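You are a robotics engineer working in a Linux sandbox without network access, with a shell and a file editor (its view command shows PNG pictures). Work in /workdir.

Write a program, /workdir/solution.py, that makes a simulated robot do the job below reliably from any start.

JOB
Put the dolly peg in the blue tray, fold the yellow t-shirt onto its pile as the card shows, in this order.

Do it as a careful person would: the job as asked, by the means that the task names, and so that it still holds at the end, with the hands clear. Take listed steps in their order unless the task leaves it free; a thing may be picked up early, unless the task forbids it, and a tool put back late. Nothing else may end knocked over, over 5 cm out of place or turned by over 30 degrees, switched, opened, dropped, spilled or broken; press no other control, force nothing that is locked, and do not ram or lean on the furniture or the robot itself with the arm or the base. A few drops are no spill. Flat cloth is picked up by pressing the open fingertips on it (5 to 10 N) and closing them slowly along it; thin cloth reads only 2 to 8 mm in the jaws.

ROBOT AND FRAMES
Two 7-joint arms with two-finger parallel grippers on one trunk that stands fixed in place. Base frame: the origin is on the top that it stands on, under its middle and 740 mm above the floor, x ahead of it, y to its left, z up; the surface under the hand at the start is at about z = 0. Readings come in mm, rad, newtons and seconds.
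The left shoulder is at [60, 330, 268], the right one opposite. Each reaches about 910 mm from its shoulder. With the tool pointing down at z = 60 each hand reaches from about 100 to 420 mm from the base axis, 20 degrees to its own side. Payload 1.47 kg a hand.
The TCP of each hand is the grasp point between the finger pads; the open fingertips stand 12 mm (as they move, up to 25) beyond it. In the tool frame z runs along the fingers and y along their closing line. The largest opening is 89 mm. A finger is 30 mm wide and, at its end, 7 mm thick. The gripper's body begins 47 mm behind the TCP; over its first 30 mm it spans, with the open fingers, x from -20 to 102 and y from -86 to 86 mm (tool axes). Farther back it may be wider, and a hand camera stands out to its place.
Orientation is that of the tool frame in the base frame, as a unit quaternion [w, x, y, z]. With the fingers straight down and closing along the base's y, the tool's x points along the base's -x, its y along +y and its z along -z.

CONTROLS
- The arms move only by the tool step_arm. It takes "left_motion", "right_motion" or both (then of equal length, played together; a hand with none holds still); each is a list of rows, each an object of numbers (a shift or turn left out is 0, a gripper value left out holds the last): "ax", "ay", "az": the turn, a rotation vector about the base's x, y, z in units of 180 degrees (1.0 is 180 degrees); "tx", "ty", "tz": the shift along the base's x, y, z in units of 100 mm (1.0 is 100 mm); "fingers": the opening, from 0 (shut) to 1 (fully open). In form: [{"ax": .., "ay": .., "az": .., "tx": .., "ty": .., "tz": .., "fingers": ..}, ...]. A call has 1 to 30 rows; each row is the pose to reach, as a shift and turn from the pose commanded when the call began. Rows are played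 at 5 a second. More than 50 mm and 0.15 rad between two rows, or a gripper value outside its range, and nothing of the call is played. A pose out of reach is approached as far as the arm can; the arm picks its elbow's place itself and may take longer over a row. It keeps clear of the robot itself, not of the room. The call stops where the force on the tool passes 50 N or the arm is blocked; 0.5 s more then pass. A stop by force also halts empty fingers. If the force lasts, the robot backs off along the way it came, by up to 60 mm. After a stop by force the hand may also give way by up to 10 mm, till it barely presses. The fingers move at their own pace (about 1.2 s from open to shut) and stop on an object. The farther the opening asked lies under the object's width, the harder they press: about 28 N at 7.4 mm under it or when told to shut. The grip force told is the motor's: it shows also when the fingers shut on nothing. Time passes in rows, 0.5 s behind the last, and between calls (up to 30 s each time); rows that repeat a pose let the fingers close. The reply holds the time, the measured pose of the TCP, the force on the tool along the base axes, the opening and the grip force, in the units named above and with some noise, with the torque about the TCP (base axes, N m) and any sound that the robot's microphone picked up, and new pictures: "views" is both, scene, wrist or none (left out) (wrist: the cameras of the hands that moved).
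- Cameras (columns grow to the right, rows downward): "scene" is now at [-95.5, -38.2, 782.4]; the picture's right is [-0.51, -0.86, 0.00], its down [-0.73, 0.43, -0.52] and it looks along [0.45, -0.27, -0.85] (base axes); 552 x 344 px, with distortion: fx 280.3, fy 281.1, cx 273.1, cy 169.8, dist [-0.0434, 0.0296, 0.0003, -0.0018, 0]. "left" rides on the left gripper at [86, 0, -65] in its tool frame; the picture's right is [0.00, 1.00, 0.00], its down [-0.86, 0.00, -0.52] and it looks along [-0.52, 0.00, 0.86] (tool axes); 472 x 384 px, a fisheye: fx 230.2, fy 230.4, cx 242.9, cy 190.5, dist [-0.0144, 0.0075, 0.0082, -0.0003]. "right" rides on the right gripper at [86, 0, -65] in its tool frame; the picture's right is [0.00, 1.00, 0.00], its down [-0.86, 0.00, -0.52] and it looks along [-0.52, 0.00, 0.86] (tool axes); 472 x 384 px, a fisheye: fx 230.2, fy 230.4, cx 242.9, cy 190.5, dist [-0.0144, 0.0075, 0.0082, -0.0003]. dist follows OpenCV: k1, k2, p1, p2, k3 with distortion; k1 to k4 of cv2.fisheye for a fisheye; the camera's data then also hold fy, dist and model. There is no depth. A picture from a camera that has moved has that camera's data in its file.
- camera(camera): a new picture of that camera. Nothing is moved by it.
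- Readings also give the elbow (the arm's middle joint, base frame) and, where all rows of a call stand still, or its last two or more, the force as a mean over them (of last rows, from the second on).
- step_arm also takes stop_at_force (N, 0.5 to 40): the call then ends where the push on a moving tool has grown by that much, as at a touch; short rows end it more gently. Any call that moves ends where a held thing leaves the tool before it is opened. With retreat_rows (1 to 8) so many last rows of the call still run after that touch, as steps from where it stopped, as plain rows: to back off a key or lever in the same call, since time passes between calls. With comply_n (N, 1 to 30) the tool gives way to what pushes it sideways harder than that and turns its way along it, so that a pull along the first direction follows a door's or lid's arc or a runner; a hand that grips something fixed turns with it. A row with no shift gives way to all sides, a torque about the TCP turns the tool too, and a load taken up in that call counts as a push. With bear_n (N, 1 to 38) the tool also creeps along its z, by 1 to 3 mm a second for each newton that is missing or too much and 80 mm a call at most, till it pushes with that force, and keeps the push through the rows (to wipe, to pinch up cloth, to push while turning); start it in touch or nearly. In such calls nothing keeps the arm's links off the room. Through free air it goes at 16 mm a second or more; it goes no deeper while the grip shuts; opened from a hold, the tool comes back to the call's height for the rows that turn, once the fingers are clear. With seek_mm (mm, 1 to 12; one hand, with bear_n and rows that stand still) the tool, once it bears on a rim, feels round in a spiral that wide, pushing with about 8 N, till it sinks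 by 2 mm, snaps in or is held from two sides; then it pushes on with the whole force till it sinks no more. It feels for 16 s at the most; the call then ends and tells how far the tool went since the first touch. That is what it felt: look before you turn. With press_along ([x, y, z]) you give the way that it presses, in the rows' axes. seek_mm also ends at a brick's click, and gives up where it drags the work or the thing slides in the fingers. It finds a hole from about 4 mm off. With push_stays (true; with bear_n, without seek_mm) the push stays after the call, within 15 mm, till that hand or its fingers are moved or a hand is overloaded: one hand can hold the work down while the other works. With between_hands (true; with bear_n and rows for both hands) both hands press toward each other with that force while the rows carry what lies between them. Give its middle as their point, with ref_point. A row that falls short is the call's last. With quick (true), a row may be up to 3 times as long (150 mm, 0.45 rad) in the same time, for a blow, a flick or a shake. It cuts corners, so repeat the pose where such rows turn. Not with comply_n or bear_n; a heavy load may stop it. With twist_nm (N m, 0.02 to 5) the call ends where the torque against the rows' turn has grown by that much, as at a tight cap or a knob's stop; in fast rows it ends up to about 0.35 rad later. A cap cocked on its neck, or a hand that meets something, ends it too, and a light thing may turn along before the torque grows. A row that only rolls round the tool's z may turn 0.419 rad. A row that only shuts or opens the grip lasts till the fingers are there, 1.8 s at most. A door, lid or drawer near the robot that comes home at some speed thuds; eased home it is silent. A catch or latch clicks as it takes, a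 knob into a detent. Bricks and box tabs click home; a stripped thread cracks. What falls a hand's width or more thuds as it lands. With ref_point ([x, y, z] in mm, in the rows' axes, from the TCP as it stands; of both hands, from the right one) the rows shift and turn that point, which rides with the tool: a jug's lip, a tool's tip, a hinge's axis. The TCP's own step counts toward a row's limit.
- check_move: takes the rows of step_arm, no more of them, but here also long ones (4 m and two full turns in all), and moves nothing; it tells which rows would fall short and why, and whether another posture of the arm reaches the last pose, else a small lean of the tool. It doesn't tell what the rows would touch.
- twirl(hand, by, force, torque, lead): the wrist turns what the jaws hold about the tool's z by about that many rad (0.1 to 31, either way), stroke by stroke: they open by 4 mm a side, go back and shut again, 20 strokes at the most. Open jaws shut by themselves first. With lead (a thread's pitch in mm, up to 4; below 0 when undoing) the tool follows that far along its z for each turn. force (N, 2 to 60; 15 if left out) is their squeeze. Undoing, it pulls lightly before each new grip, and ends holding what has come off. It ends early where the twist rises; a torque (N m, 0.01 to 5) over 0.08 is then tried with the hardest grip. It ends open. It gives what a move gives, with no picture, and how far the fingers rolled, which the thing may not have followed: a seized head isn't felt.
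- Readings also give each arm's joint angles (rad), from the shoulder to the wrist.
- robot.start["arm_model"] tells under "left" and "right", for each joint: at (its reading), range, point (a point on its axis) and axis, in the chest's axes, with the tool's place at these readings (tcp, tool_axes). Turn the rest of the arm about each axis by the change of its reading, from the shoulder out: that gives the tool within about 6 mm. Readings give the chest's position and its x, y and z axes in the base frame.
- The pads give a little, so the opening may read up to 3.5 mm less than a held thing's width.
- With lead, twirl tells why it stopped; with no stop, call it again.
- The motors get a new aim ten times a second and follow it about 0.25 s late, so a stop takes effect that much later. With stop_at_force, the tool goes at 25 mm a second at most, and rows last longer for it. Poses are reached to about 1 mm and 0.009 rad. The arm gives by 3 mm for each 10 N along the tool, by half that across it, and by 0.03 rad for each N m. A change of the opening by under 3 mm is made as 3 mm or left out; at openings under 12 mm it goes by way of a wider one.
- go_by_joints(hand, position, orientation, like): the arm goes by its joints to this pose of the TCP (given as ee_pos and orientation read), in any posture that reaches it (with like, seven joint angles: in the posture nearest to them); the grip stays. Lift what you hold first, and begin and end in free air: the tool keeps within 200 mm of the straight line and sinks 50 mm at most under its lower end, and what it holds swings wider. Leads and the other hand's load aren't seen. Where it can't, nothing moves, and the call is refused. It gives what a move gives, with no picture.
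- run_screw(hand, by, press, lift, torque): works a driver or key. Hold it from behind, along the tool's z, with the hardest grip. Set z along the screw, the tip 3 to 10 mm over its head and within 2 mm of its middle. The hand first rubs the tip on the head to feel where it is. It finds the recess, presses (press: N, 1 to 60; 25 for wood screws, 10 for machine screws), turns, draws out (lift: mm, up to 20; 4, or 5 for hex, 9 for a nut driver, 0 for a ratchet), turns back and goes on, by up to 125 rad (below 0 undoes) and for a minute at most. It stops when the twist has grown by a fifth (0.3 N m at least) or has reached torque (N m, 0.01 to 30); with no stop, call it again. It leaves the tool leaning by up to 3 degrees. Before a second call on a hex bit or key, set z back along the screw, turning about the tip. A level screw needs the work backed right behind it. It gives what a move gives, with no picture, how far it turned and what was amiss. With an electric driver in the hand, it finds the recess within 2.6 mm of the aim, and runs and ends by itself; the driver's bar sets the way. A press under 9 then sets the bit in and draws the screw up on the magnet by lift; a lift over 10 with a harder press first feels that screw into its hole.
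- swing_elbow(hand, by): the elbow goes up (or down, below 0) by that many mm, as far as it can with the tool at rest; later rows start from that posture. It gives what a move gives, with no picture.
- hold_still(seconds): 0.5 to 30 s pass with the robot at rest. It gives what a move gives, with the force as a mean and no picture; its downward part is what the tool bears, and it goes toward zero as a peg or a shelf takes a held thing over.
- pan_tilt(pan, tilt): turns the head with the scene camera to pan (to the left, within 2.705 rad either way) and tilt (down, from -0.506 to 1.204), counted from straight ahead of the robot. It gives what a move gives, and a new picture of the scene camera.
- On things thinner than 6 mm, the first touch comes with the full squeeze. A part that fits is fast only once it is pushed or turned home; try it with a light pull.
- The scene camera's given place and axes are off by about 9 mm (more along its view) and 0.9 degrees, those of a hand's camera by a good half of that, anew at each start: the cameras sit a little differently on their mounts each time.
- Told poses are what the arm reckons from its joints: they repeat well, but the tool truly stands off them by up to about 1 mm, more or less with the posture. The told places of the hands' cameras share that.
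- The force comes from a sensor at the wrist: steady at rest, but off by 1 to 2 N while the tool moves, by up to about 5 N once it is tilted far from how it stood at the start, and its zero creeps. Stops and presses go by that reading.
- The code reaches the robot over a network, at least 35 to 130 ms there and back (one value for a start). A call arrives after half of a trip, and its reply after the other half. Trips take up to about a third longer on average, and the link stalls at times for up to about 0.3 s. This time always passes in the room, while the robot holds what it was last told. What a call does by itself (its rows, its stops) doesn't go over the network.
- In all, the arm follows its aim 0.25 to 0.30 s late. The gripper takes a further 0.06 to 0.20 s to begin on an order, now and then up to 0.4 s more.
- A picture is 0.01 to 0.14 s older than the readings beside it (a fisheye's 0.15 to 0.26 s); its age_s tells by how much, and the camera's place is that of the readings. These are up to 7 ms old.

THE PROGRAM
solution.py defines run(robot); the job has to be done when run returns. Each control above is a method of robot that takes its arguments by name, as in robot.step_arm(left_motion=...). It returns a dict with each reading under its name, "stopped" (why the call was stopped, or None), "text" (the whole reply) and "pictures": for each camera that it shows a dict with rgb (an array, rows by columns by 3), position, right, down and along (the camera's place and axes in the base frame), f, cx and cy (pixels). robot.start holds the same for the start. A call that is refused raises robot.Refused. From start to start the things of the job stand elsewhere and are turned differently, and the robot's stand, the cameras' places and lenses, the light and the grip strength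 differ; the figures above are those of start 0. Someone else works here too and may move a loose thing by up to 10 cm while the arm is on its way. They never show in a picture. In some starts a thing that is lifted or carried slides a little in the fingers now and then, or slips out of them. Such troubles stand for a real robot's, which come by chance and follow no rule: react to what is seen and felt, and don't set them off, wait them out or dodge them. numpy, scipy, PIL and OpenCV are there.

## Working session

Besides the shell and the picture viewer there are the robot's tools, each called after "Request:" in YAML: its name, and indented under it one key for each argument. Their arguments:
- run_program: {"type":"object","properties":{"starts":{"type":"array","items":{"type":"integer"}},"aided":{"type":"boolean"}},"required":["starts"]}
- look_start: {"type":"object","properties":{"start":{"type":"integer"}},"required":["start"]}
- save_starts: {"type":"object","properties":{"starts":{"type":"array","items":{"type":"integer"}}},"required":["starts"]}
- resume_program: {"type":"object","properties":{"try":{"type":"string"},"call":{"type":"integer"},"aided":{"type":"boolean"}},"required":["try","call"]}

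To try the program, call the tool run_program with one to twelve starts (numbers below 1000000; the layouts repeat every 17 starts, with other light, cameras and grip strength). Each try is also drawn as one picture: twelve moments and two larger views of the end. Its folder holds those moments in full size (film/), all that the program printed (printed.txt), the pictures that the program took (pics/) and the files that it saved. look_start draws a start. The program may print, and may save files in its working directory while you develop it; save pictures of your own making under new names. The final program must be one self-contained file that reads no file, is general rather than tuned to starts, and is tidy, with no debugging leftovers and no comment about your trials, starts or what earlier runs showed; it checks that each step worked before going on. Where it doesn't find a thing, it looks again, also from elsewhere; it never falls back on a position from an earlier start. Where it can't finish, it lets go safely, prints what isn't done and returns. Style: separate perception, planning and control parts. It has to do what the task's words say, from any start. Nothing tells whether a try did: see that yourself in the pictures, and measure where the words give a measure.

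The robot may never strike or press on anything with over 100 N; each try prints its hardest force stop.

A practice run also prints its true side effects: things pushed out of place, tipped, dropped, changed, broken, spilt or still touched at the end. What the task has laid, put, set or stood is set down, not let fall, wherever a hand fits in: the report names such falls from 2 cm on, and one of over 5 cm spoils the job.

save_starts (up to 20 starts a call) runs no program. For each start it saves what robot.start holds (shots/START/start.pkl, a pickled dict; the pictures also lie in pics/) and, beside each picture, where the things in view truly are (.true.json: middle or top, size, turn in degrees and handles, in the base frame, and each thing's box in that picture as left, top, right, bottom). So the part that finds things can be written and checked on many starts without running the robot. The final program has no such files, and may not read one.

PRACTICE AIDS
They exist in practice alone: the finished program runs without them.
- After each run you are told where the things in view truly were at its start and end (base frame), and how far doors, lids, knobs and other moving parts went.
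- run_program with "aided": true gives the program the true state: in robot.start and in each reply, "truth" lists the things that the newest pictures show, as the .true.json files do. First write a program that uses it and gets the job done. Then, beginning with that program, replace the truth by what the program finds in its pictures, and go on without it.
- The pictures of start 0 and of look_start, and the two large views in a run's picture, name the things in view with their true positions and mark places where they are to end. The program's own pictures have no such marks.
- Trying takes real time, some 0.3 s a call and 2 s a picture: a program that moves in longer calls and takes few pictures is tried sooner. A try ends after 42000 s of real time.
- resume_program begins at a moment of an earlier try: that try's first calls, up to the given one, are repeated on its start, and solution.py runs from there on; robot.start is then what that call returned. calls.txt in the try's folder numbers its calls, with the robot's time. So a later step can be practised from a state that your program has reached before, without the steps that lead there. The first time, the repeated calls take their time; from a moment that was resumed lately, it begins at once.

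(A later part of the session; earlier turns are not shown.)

```bash
cd /workdir; ls; ls dev; wc -l src/*; cat src/a_head.py src/c_plan.py
```

```text
__pycache__
dev
pics
runs
shots
solution.py
src
start0
base.py
cam.py
dbg.py
e1.py
e10.py
e11.py
e12.py
e13.py
e14.py
e14q.py
e15.py
e16.py
e2.py
e3.py
e4.py
e5.py
e6.py
e7.py
e8.py
e9.py
ed.py
fin.py
ids.py
kin.py
load.txt
m1.png
m2.png
m3.png
map.py
mj.py
mk.sh
mock.py
mont.py
mv.py
old017
old019
old020
old021
old025
old026
old027
p15.py
p16.py
p20.py
p21.py
p21b.py
p24.py
p26.py
p27.py
p28.py
pics.py
prim.py
pv.py
quiet.py
rv.py
sm.py
solution_014.py
solution_021.py
strip.py
t.py
t10.py
t11.py
t12.py
t13.py
t14.py
t15.py
t16.py
t17.py
t18.py
t19.py
t2.py
t20.py
t21.py
t22.py
t23.py
t24.py
t25.py
t26.py
t27.py
t28.py
t3.py
t4.py
t5.py
t6.py
t7.py
t8.py
t9.py
t9b.py
tb.py
tp.py
viz.py
  137 src/a_head.py
  304 src/b_percept.py
  227 src/c_plan.py
  242 src/d_control.py
  242 src/e_job.py
 1152 total
"""Put the dolly peg in the blue tray, then fold the yellow t-shirt onto its pile.

All places are in the bench frame (mm): x runs along the bench from the tray toward the pile,
y toward the bench's free edge, z up from its top. Angles are in degrees about z.
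"""
import math
from contextlib import suppress
from dataclasses import dataclass, replace

import cv2
import numpy as np
from scipy.interpolate import CubicHermiteSpline
from scipy.ndimage import gaussian_filter1d
from scipy.optimize import least_squares
from scipy.spatial import cKDTree
from scipy.spatial.transform import Rotation

BENCH = Rotation.from_euler('z', -45, degrees=True)   # turns bench axes into base axes
UP = np.array([0.0, 0.0, 1.0])
HANDS = ('left', 'right')


class Trouble(Exception):
    """A step could not be done."""


class NotSeen(Trouble):
    """A thing could not be made out in a picture."""


class Stopped(Trouble):
    """The robot ended a move early."""


class Declined(Stopped):
    """The robot refused a move or broke it off."""


class Missed(Trouble):
    """The cloth was not where the hands went for it."""


def heading(angle):
    return np.array([math.cos(math.radians(angle)), math.sin(math.radians(angle)), 0.0])


def bearing(vector):
    return math.degrees(math.atan2(vector[1], vector[0]))


def nearest_turn(angle, near, period=360):
    """The angle, plus whole periods, that is closest to `near`."""
    return near + (angle - near + period / 2) % period - period / 2


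def to_bench(vector):
    return BENCH.inv().apply(np.asarray(vector, float))


def tool_frame(reading, hand):
    """Place and rotation of a hand's TCP in the bench frame."""
    w, x, y, z = reading[hand + '_orientation']
    return to_bench(reading[hand + '_ee_pos']), BENCH.inv() * Rotation.from_quat([x, y, z, w])


@dataclass(frozen=True)
class Frame:
    """Axes on the bench top: `along` at the given angle, `across` to the left of it."""
    origin: np.ndarray
    angle: float

    @property
    def along(self):
        return heading(self.angle)

    @property
    def across(self):
        return heading(self.angle + 90)

    def point(self, along, across=0.0, z=0.0):
        return self.origin * [1, 1, 0] + along * self.along + across * self.across + z * UP

    def local(self, points):
        """(along, across) coordinates of bench points."""
        offset = np.asarray(points)[..., :2] - self.origin[:2]
        return np.stack([offset @ self.along[:2], offset @ self.across[:2]], -1)


@dataclass(frozen=True)
class Box:
    """A rectangular thing. Its frame stands in the middle of one short edge and points along it."""
    frame: Frame
    length: float
    width: float
    top: float = 0.0

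    @classmethod
    def around(cls, middle, angle, length, width, top):
        return cls(Frame(middle - length / 2 * heading(angle), angle), length, width, top)

    @property
    def middle(self):
        return self.frame.point(self.length / 2)

    @property
    def corners(self):
        return np.array([self.frame.point(along * self.length, across * self.width)
                         for along, across in ((0, -0.5), (1, -0.5), (1, 0.5), (0, 0.5))])

    def distance(self, points):
        """How far bench points lie outside the rectangle (below 0: inside)."""
        excess = np.abs(self.frame.local(points) - [self.length / 2, 0]) - [self.length / 2, self.width / 2]
        return np.linalg.norm(np.maximum(excess, 0), axis=-1) + np.minimum(excess.max(-1), 0)


@dataclass(frozen=True)
class Folded(Box):
    """The shirt folded to a rectangle. Its frame points to the collar end."""
    flank: float = 0.0    # the offset of its outermost layer on the left, halfway along


@dataclass(frozen=True)
class Shirt:
    """The spread shirt. Its frame stands in the middle of the hem and points to the collar."""
    frame: Frame
    length: float
    span: float          # from one sleeve's tip to the other
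    shoulder: float      # how far from the hem the shoulder lies, at the line where the side is folded


@dataclass(frozen=True)
class HalfFolded:
    """The shirt with one side folded in. Its frame stands at the hem end of that fold and runs along it."""
    frame: Frame
    length: float
    hem_corner: np.ndarray
    sleeve_tip: np.ndarray


# ================================================================ planning

LEVEL = np.zeros(3)
LEFT_REACH = 805       # how far from its shoulder the left hand can lay cloth down
FLIP_STATION = 565     # the farthest place along the bench where both hands can lay the packet
ROLL_MARGIN = 17       # the wrist can't roll its camera to within this angle of the arm's base
ELBOW_ROOM = 16        # the left hand leans by this angle to keep clear of the right one
HEM_SLACK = -5         # how far outside the fold line the side's fold is aimed, at the hem
SLEEVE_SLACK = 18      # and at the sleeve, which is drawn on as the fingers slide off it
SLEEVE_TUCK = 0        # the sleeve is laid this far toward the hem, which tucks the shoulder in
HEM_DRIFT = 7          # the carried hem drifts to the right by this much
STACK_GATHER = 31      # how much of the packet's side is pinched to carry it
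STACK_SHORT = 28       # the hand lets go this far before the place of that side
STACK_LEAN = 15        # and leans back by this angle


@dataclass(frozen=True)
class Pose:
    """A hand's pose. The hand's camera sits on the side opposite to `yaw`; the jaws close across it."""
    tip: np.ndarray             # the fingertips' lowest point
    yaw: float
    lean: np.ndarray = None     # where the fingers point off the vertical, as a vector in degrees
    gap: float = None           # opening of the jaws; None keeps it
    brink: np.ndarray = None    # for a pinch astride a thick edge: the way from the cloth to the bare bench

    def __post_init__(self):
        object.__setattr__(self, 'tip', np.array(self.tip, float))
        object.__setattr__(self, 'lean', LEVEL if self.lean is None else self.lean)

    def moved(self, shift, **changes):
        return replace(self, tip=self.tip + shift, **changes)


@dataclass
class Stroke:
    """One handling of the cloth. For each hand: where it pinches, the legs of its way, and how it lets go."""
    grips: dict
    legs: list
    release: dict
    thickness: dict = None      # the least opening that shows all layers to be held
    inward: np.ndarray = None   # which way a pinch is shifted to take more cloth


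def view_of(place, yaw, height):
    """A pose from which the hand's camera sees a place in the clear part of its picture."""
    return Pose(place * [1, 1, 0] + (55 - 0.35 * height) * heading(yaw) + height * UP, yaw)


def far_view_of(place, shoulder, aside=0.0):
    """A pose from which the hand's camera looks straight down on a far place."""
    outward = bearing(place - shoulder)
    return Pose(Frame(place, outward).point(-45, aside, 270), outward + 180, 28 * heading(outward))


def edge_grip(edge, outward, gather, yaw):
    """One finger just outside the cloth's edge, the other `gather` mm inside it."""
    gap = gather + 6
    return Pose(edge * [1, 1, 0] + outward * (6 - gap / 2) + UP, yaw, gap=gap)


def corner_pose(frame, half, shoulders, hand, ahead, height, forward=0.0):
    """A hand that holds an edge `half` off its middle, clear of the other hand, with its camera on the outside."""
    if hand == 'left':
        tip = frame.point(ahead, half, height)
        yaw = min(frame.angle + 270, bearing(tip - shoulders[hand]) + 360 - ROLL_MARGIN)
        return Pose(tip, yaw, forward * frame.along - ELBOW_ROOM * frame.across)
    tip = frame.point(ahead, -half, height)
    return Pose(tip, max(frame.angle + 85, bearing(tip - shoulders[hand]) + ROLL_MARGIN), forward * frame.along)


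def sweep_off(pose, forward, gap, length, lead=4):
    """Opens a little and slides on, so that the pinched edge drops flat behind the fingers."""
    steps = ((0.25 * lead, 0), (0.5 * lead, 0), (lead, 0), (max(0.35 * length, lead + 4), 0), (0.7 * length, 0),
             (length, 2), (length + 3, 25), (0.5 * length, 80))
    return [pose.moved(forward * ahead + UP * up, gap=gap) for ahead, up in steps]


def plan_workspace(tray):
    """Where the shirt is folded: the middle of its hem, clear of the tray and within reach of both hands."""
    frame = Frame(np.array([300.0, 176.0, 0.0]), -15)
    return Frame(frame.origin + [max(0.0, frame.local(tray.corners)[:, 0].max() + 46), 0, 0], frame.angle)


def plan_turn_over(shirt, goal, half):
    """Lifts the shirt by one fold line and lays it face down on `goal`, which also brings that side in."""
    frame, inset = shirt.frame, 20
    span = shirt.shoulder - 24 - inset
    grips = {'left': Pose(frame.point(inset, half + 20, 3), frame.angle + 270, frame.along, gap=50),
             'right': Pose(frame.point(shirt.shoulder - 18, half - 3, 4), frame.angle + 360, 8 * frame.along, gap=30)}

    def both(left, angle, extra=0.0, tilt=0.0):
        right = left + span * heading(angle) - extra * heading(angle + 90)
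        return Pose(left, angle + 270), Pose(right, angle + 360, tilt * heading(angle + 90))

    start, end = grips['left'].tip, goal.point(inset, 22 - half)
    peeled = start - 110 * frame.across - 35 * frame.along + 196 * UP
    hanging = end + 380 * goal.across + 335 * UP
    swung = (peeled + hanging) / 2 * [1, 1, 0] + 30 * goal.across + 340 * UP
    turn = [both(peeled, frame.angle + 10), both(swung, (frame.angle + 10 + goal.angle) / 2), both(hanging, goal.angle - 2)]
    lay = [both(end + ahead * goal.across + height * UP, goal.angle, extra, tilt)
           for ahead, height, extra, tilt in ((280, 205, 0, 0), (110, 75, 8, 0), (30, 28, 14, 4), (0, 10, 16, 5))]
    legs = [dict(zip(HANDS, map(list, zip(*leg)))) for leg in (turn, lay)]
    left, right = lay[-1]
    release = {'left': sweep_off(left, LEVEL, 30, 45), 'right': sweep_off(right, -goal.across, 30, 15)}
    return Stroke(grips, legs, release, {'left': 2.9, 'right': 2.5}, frame.along)


def plan_side(shirt, width, span):
    """Folds the far side over, by its hem corner and its sleeve tip, to leave a strip of this width.

    A creased sleeve is drawn out on the way, so its length is taken from the spread shirt's span.
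    """
    frame = shirt.frame
    corner, tip = shirt.hem_corner + 15 * frame.along, shirt.sleeve_tip - 5 * frame.along
    creased = max(0.0, (span + width) / 2 - 8 - frame.local(tip)[1])
    grips, arcs = {}, {}
    for hand, edge, gather, slack, tuck, height, tilt in (('left', corner, 16, HEM_SLACK, 0, 16, 20),
                                                          ('right', tip, 20, SLEEVE_SLACK - creased / 2, SLEEVE_TUCK, 22, 12)):
        radius = frame.local(edge)[1] - width - slack
        if radius < 20:    # this end is already folded in
            continue
        grips[hand] = edge_grip(edge, frame.across, gather, frame.angle + 180)
        arcs[hand] = [grips[hand].moved(-frame.across * radius * (1 - math.cos(part * math.pi)) - frame.along * tuck * part
                                        + UP * (0.75 * radius * math.sin(part * math.pi) + height * part),
                                        lean=tilt * part * frame.across, gap=None)
                      for part in (0.3, 0.5, 0.7, 0.86, 1.0)]
    if not grips:
        raise Missed('no side is left to fold in')
    release = {hand: sweep_off(arc[-1], -frame.across, 16, 45) for hand, arc in arcs.items()}
    return Stroke(grips, [arcs], release, dict.fromkeys(HANDS, 1.2), -frame.across)


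def plan_hem_lift(strip, shoulders):
    """Raises the hem by its corners and draws the strip back till its collar end is within reach of both hands.

    Also gives the station along the strip at which the collar end then lies.
    """
    frame, half = strip.frame, strip.width / 2 - 16
    grips = {hand: replace(corner_pose(frame, half - 2, shoulders, hand, 15, 1), gap=42) for hand in HANDS}
    grips['left'] = replace(grips['left'], brink=-frame.along)
    back = max(0.0, np.linalg.norm((frame.point(strip.length, strip.width / 2) - shoulders['left'])[:2]) - LEFT_REACH)
    leg = {hand: [corner_pose(frame, half, shoulders, hand, *place) for place in ((35 - back / 2, 80), (64 - back, 100))]
           for hand in HANDS}
    return Stroke(grips, [leg], {}, dict.fromkeys(HANDS, 2.3), frame.along), strip.length - max(0.0, back - 12)


def plan_hem_lay(strip, shoulders, collar, length):
    """Lays the raised hem toward the collar end, now at the station `collar`, to leave a packet of this length."""
    frame, half = strip.frame, strip.width / 2 - 16
    end = collar - (2 * length - strip.length + 65)

    def pose(hand, short, height):
        part = max(1 - short / 175, 0)
        tilt = -22 * part if hand == 'right' else 0
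        return corner_pose(frame, half, shoulders, hand, end - short, height, tilt).moved(HEM_DRIFT * part * frame.across)

    leg = {hand: [pose(hand, *place) for place in ((200, 84), (140, 74), (80, 58), (34, 47), (0, 43))] for hand in HANDS}
    return Stroke({}, [leg], {hand: sweep_off(path[-1], frame.along, 18, 36) for hand, path in leg.items()})


def plan_flip_goal(packet, pile):
    """Where the packet is laid collar side up: within reach of both hands, with one side toward the pile."""
    last = nearest_turn(pile.frame.angle + 90, 0)
    first = float(np.clip(last, -30, -20))
    middle = pile.middle + (FLIP_STATION - pile.middle[0]) * np.array([1, math.tan(math.radians((first + last) / 2)), 0])
    middle[1] = np.clip(middle[1], 140, 200)
    return Box.around(middle, first + 270, packet.length, packet.width, packet.top)


def plan_flip(packet, goal, shoulders):
    """Lifts the packet by the corners of its folded edge, turns it as it hangs and lays it down on its other face."""
    frame, last = packet.frame, Frame(goal.frame.origin, goal.frame.angle - 180)
    gap, hanging = 51, packet.length - 18

    def both(way):
        return {hand: [corner_pose(axes, packet.width / 2 - 22, shoulders, hand, *place) for axes, *place in way]
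                for hand in HANDS}

    grips = {hand: replace(path[0], gap=gap) for hand, path in both([(frame, gap / 2 - 6, 6, 4)]).items()}
    run_up = hanging + 85
    midway = Frame((frame.point(90) + last.point(-run_up)) / 2, (frame.angle + last.angle) / 2)
    lift = both([(frame, 45, 90), (frame, 75, 165), (frame, 90, hanging + 12)])
    turn = both([(midway, 0, hanging + 15), (last, -run_up, hanging + 12)])
    lay = both([(last, -short, height, -tilt) for short, height, tilt in
                ((run_up - 45, hanging - 35, 0), (160, 115, 4.5), (90, 62, 10.5), (45, 32, 15), (20, 22, 15))])
    release = {hand: sweep_off(path[-1], last.along, 34, 36, 10) for hand, path in lay.items()}
    return Stroke(grips, [lift, turn, lay], release, dict.fromkeys(HANDS, 3.0), frame.along)


def plan_stack_goal(packet, pile, lean_in):
    """Where the packet is aimed: a hand that must lean to reach the pile lays it down shifted and turned by that lean."""
    frame = pile.frame
    lean = lean_in(Pose(frame.point(pile.length / 2, 55, pile.top + 20), frame.angle, -STACK_LEAN * frame.across))
    along, across = lean @ frame.along, lean @ frame.across
    middle = frame.point(pile.length / 2 - 5 - 0.55 * along, -0.3 * across)
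    return Box.around(middle, frame.angle - 3.5 - 0.28 * along, packet.length, packet.width, pile.top)


def plan_stack(packet, goal):
    """Takes the packet by the middle of one side, trails it along the bench and draws it steeply up onto the pile.

    It follows the hand like a trailer, so the way is planned for a point behind the hand.
    """
    first, last = (nearest_turn(box.frame.angle + 90, 0) for box in (packet, goal))
    station, behind = 0.525 * packet.length, 60
    grip = edge_grip(packet.frame.point(station, packet.flank), heading(first), STACK_GATHER, first + 270)
    grip = grip.moved(4 * UP, brink=heading(first))
    near = Frame(goal.frame.point(station, -packet.width / 2), last)
    hanging = packet.width - STACK_GATHER / 2 - 36

    def pose(tip, angle, lean=10):
        return Pose(tip, angle + 270, -lean * heading(angle))

    ends = [grip.tip * [1, 1, 0] - behind * heading(first), near.point(-5 - behind)]
    span = np.linalg.norm(ends[1] - ends[0])
    axle = CubicHermiteSpline([0, 1], ends, [span * heading(first), span * heading(last)])
    trail = []
    for part, height in ((0.1, 55), (0.3, 85), (0.5, 93), (0.75, (85 + hanging) / 2), (1, hanging)):
        angle = bearing(axle(part, 1))
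        trail.append(pose(axle(part) + behind * heading(angle) + height * UP, angle))
    climb = [pose(near.point(ahead, 0, goal.top + height), last) for ahead, height in ((45, hanging - 32), (100, hanging - 57))]
    lay = [pose(near.point(ahead, 0, goal.top + height), last, STACK_LEAN)
           for ahead, height in ((packet.width - STACK_SHORT - 22, 52), (packet.width - STACK_SHORT, 20))]
    legs = [{'right': leg} for leg in (trail, climb, lay)]
    return Stroke({'right': grip}, legs, {'right': sweep_off(lay[-1], near.along, 36, 37, 12)}, {'right': 5.6}, -heading(first))
```

```bash
cd /workdir; cat src/b_percept.py
```

```text
# ================================================================ perception

MAP_ORIGIN = np.array([-50.0, -250.0])    # the top views cover the bench at 1 mm to a pixel
MAP_SIZE = (1250, 700)
MOUNT_ERROR = np.array([5, 5, 5, 0.01, 0.01, 0.01])    # how far a camera may sit off its told place (mm, rad)
CLOTH_TOP = 2.0
SIZE_SLACK = 50    # a shirt that is this far off the size it should have has not taken its fold


def disc(radius):
    return cv2.getStructuringElement(cv2.MORPH_ELLIPSE, (2 * radius + 1,) * 2)


def grown(mask, by):
    return cv2.dilate(mask.astype(np.uint8), disc(by)) > 0


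def opened(mask, by):
    return cv2.morphologyEx(mask.astype(np.uint8), cv2.MORPH_OPEN, disc(by)) > 0


def closed(mask, by):
    return cv2.morphologyEx(mask.astype(np.uint8), cv2.MORPH_CLOSE, disc(by)) > 0


def area(outline):
    return cv2.contourArea(outline.astype(np.float32))


def centre_of(outline):
    moments = cv2.moments(outline.astype(np.float32))
    return np.array([moments['m10'], moments['m01'], 0]) / moments['m00']


def normals_of(outline):
    tangents = np.roll(outline, -4, 0) - np.roll(outline, 4, 0)
    return tangents[:, ::-1] * [-1, 1] / (np.linalg.norm(tangents, axis=1, keepdims=True) + 1e-9)


class Picture:
    """A picture of a hand's fisheye camera; `mount` corrects the camera's told place and axes."""

    def __init__(self, shot, mount):
        self.shot = shot
        told = to_bench([shot['right'], shot['down'], shot['along']])
        self.position = to_bench(shot['position']) + mount[:3] @ told
        self.axes = Rotation.from_rotvec(mount[3:]).as_matrix() @ told

    def rays(self, points, z):
        """Directions, in the camera's axes, to these points at the height z."""
        return (np.insert(points[..., :2], 2, z, axis=-1) - self.position) @ self.axes.T

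    def ground(self, rays, z):
        """Where rays meet the height z."""
        ways = rays @ self.axes
        return self.position[:2] + ways[..., :2] * (z - self.position[2]) / ways[..., 2:]

    def colours(self, points, z):
        """Colours of the points at the height z; black where they are out of view."""
        rays, shot = self.rays(points, z), self.shot
        off_axis = np.hypot(rays[..., 0], rays[..., 1]) + 1e-9
        angle = np.arctan2(off_axis, rays[..., 2])
        scale = angle * np.polyval([*shot['dist'][::-1], 1], angle ** 2) / off_axis
        columns = np.where(angle < 1.02, shot['f'] * rays[..., 0] * scale + shot['cx'], -9)
        rows = shot['fy'] * rays[..., 1] * scale + shot['cy']
        smooth = cv2.GaussianBlur(shot['rgb'].astype(np.float32), (0, 0), 0.6)
        return cv2.remap(smooth, columns.astype(np.float32), rows.astype(np.float32), cv2.INTER_LINEAR)


class TopView:
    """A picture laid out on the plane at the height z, and sorted by colour."""

    def __init__(self, picture, z):
        self.picture, self.z = picture, z
        grid = np.stack(np.meshgrid(*map(np.arange, MAP_SIZE)), -1) + MAP_ORIGIN
        colours = picture.colours(grid, z) + 1
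        red, green, blue = colours.transpose(2, 0, 1)
        teal = (green > 1.12 * red) & (blue > 0.85 * green) & (blue < 1.1 * green) & (green > 50)
        if teal.sum() < 3000:
            raise NotSeen('the bench is not in view')
        bench = np.median(colours[teal], axis=0)
        red, green, blue = (colours / bench).transpose(2, 0, 1)
        self.lit = colours.max(-1) > 0.42 * bench[1]
        self.yellowness = (green - blue) / (green + blue) * self.lit
        self.warmth = (red - green) / (red + green) * self.lit
        self.bench = self.lit & (np.abs(self.yellowness) < 0.07) & (np.abs(self.warmth) < 0.06)
        self.cool = blue > 0.85 * red
        self.yellow = opened((self.yellowness > 0.3) & (self.warmth > 0.1), 3)
        self.cloth = grown(self.yellow, 5) & (self.yellowness > 0.16)

    @staticmethod
    def outlines(mask, least):
        """Outlines of the mask's patches with at least this area, the largest first."""
        contours = cv2.findContours(mask.astype(np.uint8), cv2.RETR_EXTERNAL, cv2.CHAIN_APPROX_NONE)[0]
        return [gaussian_filter1d(contour[:, 0] + MAP_ORIGIN, 1.5, axis=0, mode='wrap')
                for contour in sorted(contours, key=cv2.contourArea, reverse=True) if cv2.contourArea(contour) >= least]

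    @staticmethod
    def region(outline):
        mask = np.zeros(MAP_SIZE[::-1], np.uint8)
        return cv2.fillPoly(mask, [np.rint(outline[:, :2] - MAP_ORIGIN).astype(np.int32)], 1) > 0

    @staticmethod
    def at(mask, points):
        cells = np.clip(np.rint(points[..., :2] - MAP_ORIGIN).astype(int), 0, np.array(MAP_SIZE) - 1)
        return mask[cells[..., 1], cells[..., 0]]

    def hull(self, points):
        """The convex outline round these points."""
        return self.outlines(self.region(cv2.convexHull(points[:, :2].astype(np.float32))[:, 0]), 0)[0]

    def hidden_by(self, box):
        """The part of the view that a box covers."""
        lid = self.picture.ground(self.picture.rays(box.corners, box.top), self.z)
        return grown(self.region(self.hull(np.vstack([lid, box.corners[:, :2]]))), 8)

    def cloth_near(self, place, least, pile=None):
        """Outline of the piece of yellow cloth that is nearest to a place."""
        mask = self.cloth if pile is None else opened(self.cloth & ~self.hidden_by(pile), 3)
        pieces = self.outlines(mask, least)
        if not pieces:
            raise NotSeen('no yellow cloth is in view')
        return min(pieces, key=lambda piece: np.linalg.norm((centre_of(piece) - place)[:2]))

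    def free_edges(self, outline):
        """Which of an outline's points border on something that is seen, so that they are true edges."""
        return self.at(self.lit, outline + 9 * normals_of(outline))

    def whole(self, outline, name):
        if self.free_edges(outline).mean() < 0.95:
            raise NotSeen(f'the {name} is partly hidden')
        return outline

    def print_in(self, outline, least=800):
        """Middle of the print on a piece of cloth, or None if it shows none."""
        inside = ~grown(~self.region(outline), 6)
        rows, columns = np.nonzero(opened(inside & self.lit & ~self.bench & (self.yellowness < 0.12), 4))
        return np.array([*(MAP_ORIGIN + [columns.mean(), rows.mean()]), 0]) if len(rows) > least else None


def fit_mount(pictures):
    """The camera's mounting error that brings several pictures of the spread shirt into line."""
    rays = []
    for picture in pictures:
        view = TopView(picture, CLOTH_TOP)
        outline = spread_outline(view)
        rays.append(picture.rays(outline[view.at(view.bench, outline + 9 * normals_of(outline))], CLOTH_TOP))

    def misfit(scaled):
        first, *others = [Picture(picture.shot, scaled * MOUNT_ERROR).ground(seen, CLOTH_TOP)
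                          for picture, seen in zip(pictures, rays)]
        points = np.vstack(others)[::3]
        nearest = cKDTree(first).query(points)[1]
        gaps = np.sum((points - first[nearest]) * normals_of(first)[nearest], axis=1)
        return np.r_[np.arcsinh(gaps) / 3, scaled]

    return least_squares(misfit, np.zeros(6), max_nfev=40).x * MOUNT_ERROR


def height_of(pictures, points, z):
    """The true height of a spot that two pictures show at these points of the plane z."""
    gaps = [np.subtract(*[picture.ground(picture.rays(point, z), level) for picture, point in zip(pictures, points)])
            for level in (z, z + 1)]
    slope = gaps[1] - gaps[0]
    return z - gaps[0] @ slope / (slope @ slope)


def fit_edge(along, across):
    """Offset and slope of the straight line through most of these points."""
    if len(along) < 25:
        raise NotSeen('an edge of the cloth is missing')
    return least_squares(lambda line: line[0] + line[1] * along - across, [np.median(across), 0], loss='soft_l1').x


def side_line(frame, outline, side, start, end):
    """The outline's left (1) or right (-1) edge between two stations, as offset and slope in the frame."""
    along, across = frame.local(outline).T
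    chosen = (along > start) & (along < end) & (side * normals_of(outline) @ frame.across[:2] > 0.7)
    return fit_edge(along[chosen], across[chosen])


def end_station(frame, outline, side, low, high):
    """Where the outline's front (1) or rear (-1) end lies, between two offsets across the frame."""
    along, across = frame.local(outline).T
    chosen = (across > low) & (across < high) & (side * normals_of(outline) @ frame.along[:2] > 0.5)
    if chosen.sum() < 5:
        raise NotSeen('an end of the cloth is missing')
    return float(np.median(along[chosen]))


def fit_box(outline, angle, top=0.0, straight=(0.1, 0.85)):
    """The rectangle that fits an outline which points roughly at this angle; its sides are straight in the given part."""
    frame = Frame(centre_of(outline), angle)
    for _ in range(3):
        along = frame.local(outline)[:, 0]
        stations = along.min() + np.ptp(along) * np.array(straight)
        left, right = (side_line(frame, outline, side, *stations) for side in (1, -1))
        width = left[0] - right[0] + (left[1] - right[1]) * stations.mean()
        frame = Frame(frame.point(0, (left[0] + right[0]) / 2), frame.angle + math.degrees((left[1] + right[1]) / 2))
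    rear = end_station(frame, outline, -1, -0.4 * width, 0.4 * width)
    return Box(Frame(frame.point(rear), frame.angle), frame.local(outline)[:, 0].max() - rear, width, top)


def enclosing_box(outline, top):
    (x, y), sides, angle = cv2.minAreaRect(outline.astype(np.float32))
    angle += 90 * (sides[1] > sides[0])
    return Box.around(np.array([x, y, 0]), angle, max(sides), min(sides), top)


def find_tray(picture):
    view = TopView(picture, 22)
    for outline in view.outlines(opened(closed((view.yellowness < -0.11) & (view.warmth < 0.03), 4), 5), 7000):
        tray = enclosing_box(outline, 30)
        if 120 < tray.length < 200 and 80 < tray.width < 140:
            return tray
    raise NotSeen('the blue tray is not in view')


def find_peg(picture, z=8.0):
    """The patch of bare wood that has the shape of a dolly peg and lies on the bench, in the tray or on cloth."""
    view = TopView(picture, z)
    dyed = view.yellowness > (0.82 * np.median(view.yellowness[view.yellow]) if view.yellow.sum() > 5000 else 0.36)
    pegs = []
    for outline in view.outlines(opened(closed((view.warmth > 0.12) & ~opened(dyed, 3), 2), 3), 700):
        around = outline + 10 * normals_of(outline)
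        peg = enclosing_box(outline, z + 8 + 4 * (view.at(view.cloth, around).mean() > 0.3))
        if (85 < peg.length < 115 and 9 < peg.width < 34 and area(outline) > 0.6 * peg.length * peg.width
                and np.median(view.warmth[view.region(outline)]) > 0.19 and view.at(view.cool | view.cloth, around).mean() > 0.8):
            pegs.append(peg)
    if not pegs:
        raise NotSeen('the dolly peg is not in view')
    return min(pegs, key=lambda peg: abs(peg.length - 100) + abs(peg.width - 16))


def spread_outline(view):
    pieces = view.outlines(view.cloth, 30000)
    if not pieces:
        raise NotSeen('the spread shirt is not in view')
    return pieces[0]


def find_shirt(picture, fold_line):
    """The spread shirt, face up."""
    view = TopView(picture, CLOTH_TOP)
    outline = view.whole(spread_outline(view), 'shirt')
    mark = view.print_in(outline)
    if mark is None:
        raise NotSeen('the shirt shows no print')
    body = fit_box(outline, bearing(mark - centre_of(outline)), straight=(0.05, 0.5))
    shoulder = end_station(body.frame, outline, 1, fold_line, fold_line + 24)
    return Shirt(body.frame, body.length, np.ptp(body.frame.local(outline)[:, 1]), shoulder)


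def find_printed(picture, z, near=None):
    """A folded shirt that lies collar side up at the height z, and the middle of its print."""
    view = TopView(picture, z)
    hulls = [hull for hull in map(view.hull, view.outlines(view.cloth, 15000)) if area(hull) < 70000]
    pieces = [(piece, mark) for piece, mark in zip(hulls, map(view.print_in, hulls)) if mark is not None]
    if not pieces:
        raise NotSeen('the pile is not in view')
    piece, mark = pieces[0] if near is None else min(pieces, key=lambda found: np.linalg.norm(found[1] - near))
    return fit_box(piece, bearing(centre_of(piece) - mark), z), mark


def find_half_folded(picture, expected, pile):
    """The shirt, face down with one side folded in, where it lies about as the box `expected`."""
    view = TopView(picture, CLOTH_TOP + 2)
    outline = view.whole(view.cloth_near(expected.middle, 50000, pile), 'shirt')
    offset, slope = side_line(expected.frame, outline, -1, 40, expected.length - 70)
    frame = Frame(expected.frame.point(0, offset), expected.frame.angle + math.degrees(slope))
    along, across = frame.local(outline).T
    hem = end_station(frame, outline, -1, 20, expected.width)
    if view.print_in(outline, 2500) is not None or abs(along.max() - hem - expected.length) > SIZE_SLACK:
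        raise NotSeen('the shirt does not lie flat and face down')
    offset, slope = side_line(frame, outline, 1, hem + 15, hem + 120)
    far = offset + slope * hem
    corner = frame.point(end_station(frame, outline, -1, far - 50, far - 10), far)
    tip = np.argmax(across)
    return HalfFolded(Frame(frame.point(hem), frame.angle), expected.length, corner, frame.point(along[tip], across[tip]))


def find_folded(picture, expected, pile, collar_up=False):
    """The shirt, folded to a rectangle that lies about as the box `expected`."""
    view = TopView(picture, expected.top)
    outline = view.whole(view.cloth_near(expected.middle, 20000, pile), 'shirt')
    hull = view.hull(outline)
    box = fit_box(hull if expected.length < 300 else outline, expected.frame.angle, expected.top)
    along, across = box.frame.local(outline).T
    if max(abs(box.length - expected.length), abs(np.ptp(across) - expected.width)) > SIZE_SLACK:
        raise NotSeen('the shirt is not folded to the size it should have')
    if (view.print_in(hull, 2500) is not None) != collar_up:
        raise NotSeen('the shirt shows the wrong side')
    flank = np.percentile(across[(np.abs(along - 0.55 * box.length) < 35) & (across > 0)], 70)
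    return Folded(box.frame, box.length, box.width, box.top, flank)


def cloth_shift(before, after, place):
    """How far, at least, the cloth's edges near a place have moved between two pictures."""
    first, second = TopView(before, place[2]), TopView(after, place[2])
    near = first.region(np.array([place + 120 * heading(angle) for angle in range(0, 360, 20)]))
    swapped = near & (first.cloth & second.bench | first.bench & second.cloth)
    return 2 * float(cv2.distanceTransform(swapped.astype(np.uint8), cv2.DIST_L2, 3).max())
```

```bash
cd /workdir; cat src/d_control.py
```

```text
# ================================================================ control

FINGER_REACH = 24      # the nearly shut fingertips stand this far beyond the TCP
FULL_GAP = 89
NEARLY_SHUT = 14       # the opening from which a pinch is shut in one go
PRESS = 8              # newtons with which the fingertips bear on the cloth
STEEPEST_SCOOP = math.radians(20)
CALL_ROWS = 4
WRIST_REACH = 633      # farthest that the wrist is sent from the shoulder
WRIST_ROOM = 350       # nearest that a raised wrist is sent to it


class Arm:
    """Kinematics of one arm, in the bench frame."""

    def __init__(self, start, hand):
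        model, chest = start['arm_model'][hand], np.array(start['chest position'])
        self.rest = np.array(model['at'])
        self.limits = np.array(model['range'])
        self.points = to_bench(np.array(model['point']) + chest)
        self.axes = to_bench(model['axis'])
        self.tcp = to_bench(np.array(model['tcp']) + chest)
        self.tool = BENCH.inv() * Rotation.from_matrix(np.array(model['tool_axes']).T)
        self.shoulder = np.append(self.points[0, :2], chest[2])

    def forward(self, joints):
        """TCP, tool rotation and the joints' points and axes at these joint angles."""
        turns = Rotation.from_rotvec(self.axes * (joints - self.rest)[:, None]).as_matrix()
        turn, shift, points, axes = np.eye(3), np.zeros(3), [], []
        for point, axis, own in zip(self.points, self.axes, turns):
            points.append(turn @ point + shift)
            axes.append(turn @ axis)
            shift = shift + turn @ (point - own @ point)
            turn = turn @ own
        return turn @ self.tcp + shift, Rotation.from_matrix(turn) * self.tool, np.array(points), np.array(axes)

    def posture(self, tcp, rotation):
        """Joint angles for a tool frame, with the elbow up."""
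        joints = np.array([0.0, 0.2, 0.0, 2.0, 0.0, 0.9, 0.0])
        here = bearing(self.forward(joints)[0] - self.shoulder)
        joints[0] = math.radians(nearest_turn(bearing(tcp - self.shoulder) - here, 0))
        left_over = (self.forward(joints)[1].inv() * rotation).as_rotvec()[2]
        joints[6] = np.clip(left_over, *self.limits[6])
        free = np.arange(7) != 2
        for _ in range(25):
            place, turn, points, axes = self.forward(joints)
            error = np.r_[(tcp - place) / 300, (rotation * turn.inv()).as_rotvec()]
            jacobian = np.vstack([np.cross(axes, place - points).T / 300, axes.T])[:, free]
            change = np.linalg.solve(jacobian.T @ jacobian + 1e-3 * np.eye(6), jacobian.T @ error)
            joints[free] += change / max(1.0, np.abs(change).max() / 0.4)
            if np.abs(change).max() < 1e-3:
                break
        joints[6] = nearest_turn(joints[6], 0, 2 * math.pi)
        return np.clip(joints, *self.limits.T)

    def frame(self, pose):
        """TCP and rotation for a pose, leaned outward as the reach demands, or inward to keep the elbow off the wall."""
        upright = Rotation.from_euler('yz', [180, pose.yaw], degrees=True)
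        wanted = Rotation.from_rotvec(np.radians(np.cross(pose.lean, UP))) * upright
        outward = np.cross(heading(bearing(pose.tip - self.shoulder)), UP)
        extra = 0
        for _ in range(70):
            rotation = Rotation.from_rotvec(math.radians(extra) * outward) * wanted
            x, y, z = rotation.as_matrix().T
            tcp = pose.tip - FINGER_REACH * z + UP * (15 * abs(x[2]) + (7 + (pose.gap or 0) / 2) * abs(y[2]))
            wrist = tcp - 247 * z - self.shoulder
            radial = wrist - z * (wrist @ z)
            if np.linalg.norm(wrist - 76 * radial / np.linalg.norm(radial)) > WRIST_REACH - 25 * (pose.brink is not None):
                extra += 1
            elif np.linalg.norm(wrist[:2]) < min(WRIST_ROOM, WRIST_ROOM - 60 + 0.6 * pose.tip[2]):
                extra -= 1
            else:
                break
        return tcp, rotation

    def lean(self, pose):
        """The lean that the hand really takes in a pose."""
        return np.degrees(np.arcsin(self.frame(pose)[1].apply(UP) * [1, 1, 0]))


class Rig:
    """Moves the hands and takes pictures."""

    def __init__(self, robot):
        self.robot = robot
        self.reading = robot.start
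        self.arms = {hand: Arm(robot.start, hand) for hand in HANDS}

    def width(self, hand):
        return self.reading[hand + '_width']

    def tip(self, hand):
        tcp, rotation = tool_frame(self.reading, hand)
        return tcp + rotation.apply([0, 0, FINGER_REACH])

    def _call(self, control, **arguments):
        try:
            self.reading = control(**arguments)
        except self.robot.Refused as refusal:
            self.reading = self.robot.hold_still(seconds=0.5)
            raise Declined(f'a move was refused ({refusal})')
        if self.reading['stopped'] and 'left the tool' not in self.reading['stopped']:    # the jaws' width tells of losses
            raise Stopped(f'a move was stopped ({self.reading["stopped"]})')

    def _rows(self, hand, track):
        here, turned = tool_frame(self.reading, hand)
        rows = []
        for tcp, rotation, gap in track:
            shift = BENCH.apply(tcp - here) / 100
            turn = BENCH.apply((rotation * turned.inv()).as_rotvec()) / math.pi
            rows.append(dict(zip(('tx', 'ty', 'tz', 'ax', 'ay', 'az'), map(float, (*shift, *turn)))))
            if gap is not None:
                rows[-1]['fingers'] = float(gap) / FULL_GAP
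        return rows

    def _play(self, tracks, **options):
        """Plays, for each hand, a list of (tcp, rotation, gap)."""
        motions = {hand + '_motion': self._rows(hand, track) for hand, track in tracks.items()}
        self._call(self.robot.step_arm, **motions, **options)

    def _spaced(self, ways, step):
        """Tracks from where the hands are through their lists of (tcp, rotation, gap), with rows close enough to be played."""
        frames = {hand: [tool_frame(self.reading, hand), *way] for hand, way in ways.items()}
        tracks = {hand: [] for hand in ways}
        for leg in range(len(next(iter(ways.values())))):
            changes = {hand: (frame[leg + 1][0] - frame[leg][0], (frame[leg + 1][1] * frame[leg][1].inv()).as_rotvec())
                       for hand, frame in frames.items()}
            rows = max(math.ceil(max(np.linalg.norm(shift) / step, np.linalg.norm(turn) / 0.13, 1) - 0.05)
                       for shift, turn in changes.values())
            for hand, (shift, turn) in changes.items():
                tcp, rotation = frames[hand][leg][:2]
                tracks[hand] += [(tcp + shift * part, Rotation.from_rotvec(turn * part) * rotation, ways[hand][leg][2])
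                                 for part in np.arange(1, rows + 1) / rows]
        return tracks

    def _follow(self, ways, step=40.0):
        """Plays long ways in several calls, and goes on from where a call ends early."""
        early = 0
        while any(ways.values()):
            tracks = self._spaced(ways, step)
            count = len(next(iter(tracks.values())))
            part = {hand: track[:math.ceil(count / math.ceil(count / CALL_ROWS))] for hand, track in tracks.items()}
            with suppress(Declined):
                self._play(part)
            misses = np.max([[np.linalg.norm(row[0] - tool_frame(self.reading, hand)[0]) for row in track]
                             for hand, track in part.items()], axis=0)
            done = len(misses) if misses[-1] < 10 else int(np.argmin(misses)) + (misses.min() < 4)
            early += misses[-1] >= 10
            if early > 3:
                raise Stopped('a hand could not follow its way')
            ways = {hand: track[done:] for hand, track in tracks.items()}

    def move(self, paths, step=40.0):
        """Takes the hands together through their lists of poses, `step` mm to a row at most."""
        self._follow({hand: [(*self.arms[hand].frame(pose), pose.gap) for pose in path] for hand, path in paths.items()}, step)

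    def _sunk(self, hand, depth, gap=None):
        tcp, rotation = tool_frame(self.reading, hand)
        return tcp - depth * UP, rotation, gap

    def lower(self, hands, by):
        """Lets hands down slowly, till they touch."""
        with suppress(Stopped):
            self._play({hand: [self._sunk(hand, depth) for depth in np.linspace(0, by, 7)[1:]] for hand in hands}, stop_at_force=3)

    def travel(self, hand, pose):
        """Takes an empty hand through free air to a pose, in a posture with the elbow up."""
        tcp, rotation = self.arms[hand].frame(pose)
        x, y, z, w = (BENCH * rotation).as_quat().tolist()
        self._call(self.robot.go_by_joints, hand=hand, position=BENCH.apply(tcp).tolist(), orientation=[w, x, y, z],
                   like=self.arms[hand].posture(tcp, rotation).tolist())

    def let_go(self):
        """Sets down what the hands hold and raises them clear of all things on the bench."""
        holding = [hand for hand in HANDS if self.reading[hand + '_gripper_force'] > 5 and self.width(hand) > 0.7]
        if holding:
            height = min(self.tip(hand)[2] for hand in holding)
            if height > 75:
                self._follow({hand: [self._sunk(hand, height - 70)] for hand in holding})
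            self.lower(holding, min(height, 70) - 6)
            self.set_gaps(dict.fromkeys(holding, 40))
        for hand in HANDS:
            if self.tip(hand)[2] < 110:
                self._follow({hand: [self._sunk(hand, -rise) for rise in (20, 50, 100)]})

    def photograph(self, hand='right'):
        self._call(self.robot.hold_still, seconds=0.5)
        return self.robot.camera(camera=hand)['pictures'][hand]

    def set_gaps(self, gaps):
        self._play({hand: [self._sunk(hand, 0, gap)] for hand, gap in gaps.items()})

    def _press(self, tracks):
        with suppress(Declined):
            self._play(tracks, bear_n=PRESS, press_along=[0, 0, -1])

    def _closing_line(self, hand, brink):
        line = tool_frame(self.reading, hand)[1].apply([0, 1, 0])
        return line * np.sign(line @ brink)

    def _thickness_under(self, hand, brink):
        """The height of the cloth that the inner fingertip presses on."""
        corner = 15 * abs(tool_frame(self.reading, hand)[1].apply([1, 0, 0])[2])
        return self.tip(hand)[2] - self._closing_line(hand, brink)[2] * self.width(hand) / 2 - corner

    def _astride(self, hand, brink, step, gap):
        """TCP and rotation that keep, at this opening, one fingertip on the bench and the other `step` mm higher."""
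        tcp, rotation = tool_frame(self.reading, hand)
        if brink is None:
            return tcp, rotation
        line = self._closing_line(hand, brink)
        tilt = min(math.atan2(step, gap + 7), STEEPEST_SCOOP) + math.asin(line[2])
        turn = Rotation.from_rotvec(tilt * np.cross(UP, heading(bearing(line))))
        pivot = self.tip(hand) - line * gap / 2 * (self.width(hand) < gap + 2)
        return pivot + turn.apply(tcp - pivot), turn * rotation

    def _closing_row(self, hand, brink, step, gap):
        """A row that shuts the jaws to this opening and keeps their press, though the fingers reach farther as they shut."""
        tcp, rotation = self._astride(hand, brink, step, gap)
        farther = 13 * (self.width(hand) ** 2 - gap ** 2) / FULL_GAP ** 2
        too_deep = np.clip((self.reading[hand + '_force'][2] - PRESS) / 4, -1.5, 1.5)
        return tcp + (0.8 * farther + too_deep) * UP, rotation, gap

    def pinch(self, poses):
        """Presses the open fingertips on the cloth and shuts them along it, step by step."""
        self.move({hand: [pose.moved(35 * UP), pose.moved(3 * UP)] for hand, pose in poses.items()}, step=45)
        self._press({hand: [self._sunk(hand, 0, pose.gap)] * 3 for hand, pose in poses.items()})
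        if min(self.reading[hand + '_force'][2] for hand in poses) < PRESS / 2:
            self._press({hand: [self._sunk(hand, 0)] * 2 for hand in poses})
        steps = {hand: self._thickness_under(hand, pose.brink) for hand, pose in poses.items() if pose.brink is not None}
        if steps:
            self._press(self._spaced({hand: [(*self._astride(hand, pose.brink, steps.get(hand), pose.gap), None)]
                                      for hand, pose in poses.items()}, 10))
        calls = math.ceil(max(pose.gap - NEARLY_SHUT for pose in poses.values()) / 9.5)
        for part in np.linspace(1, 0, calls + 1)[1:]:
            with suppress(Declined):
                self._play({hand: [self._closing_row(hand, pose.brink, steps.get(hand), NEARLY_SHUT + part * (pose.gap - NEARLY_SHUT))]
                            for hand, pose in poses.items()})
        with suppress(Declined):
            self._play({hand: [self._sunk(hand, depth, 0) for depth in (1.1, 1.3, 1.5)] for hand in poses})
```

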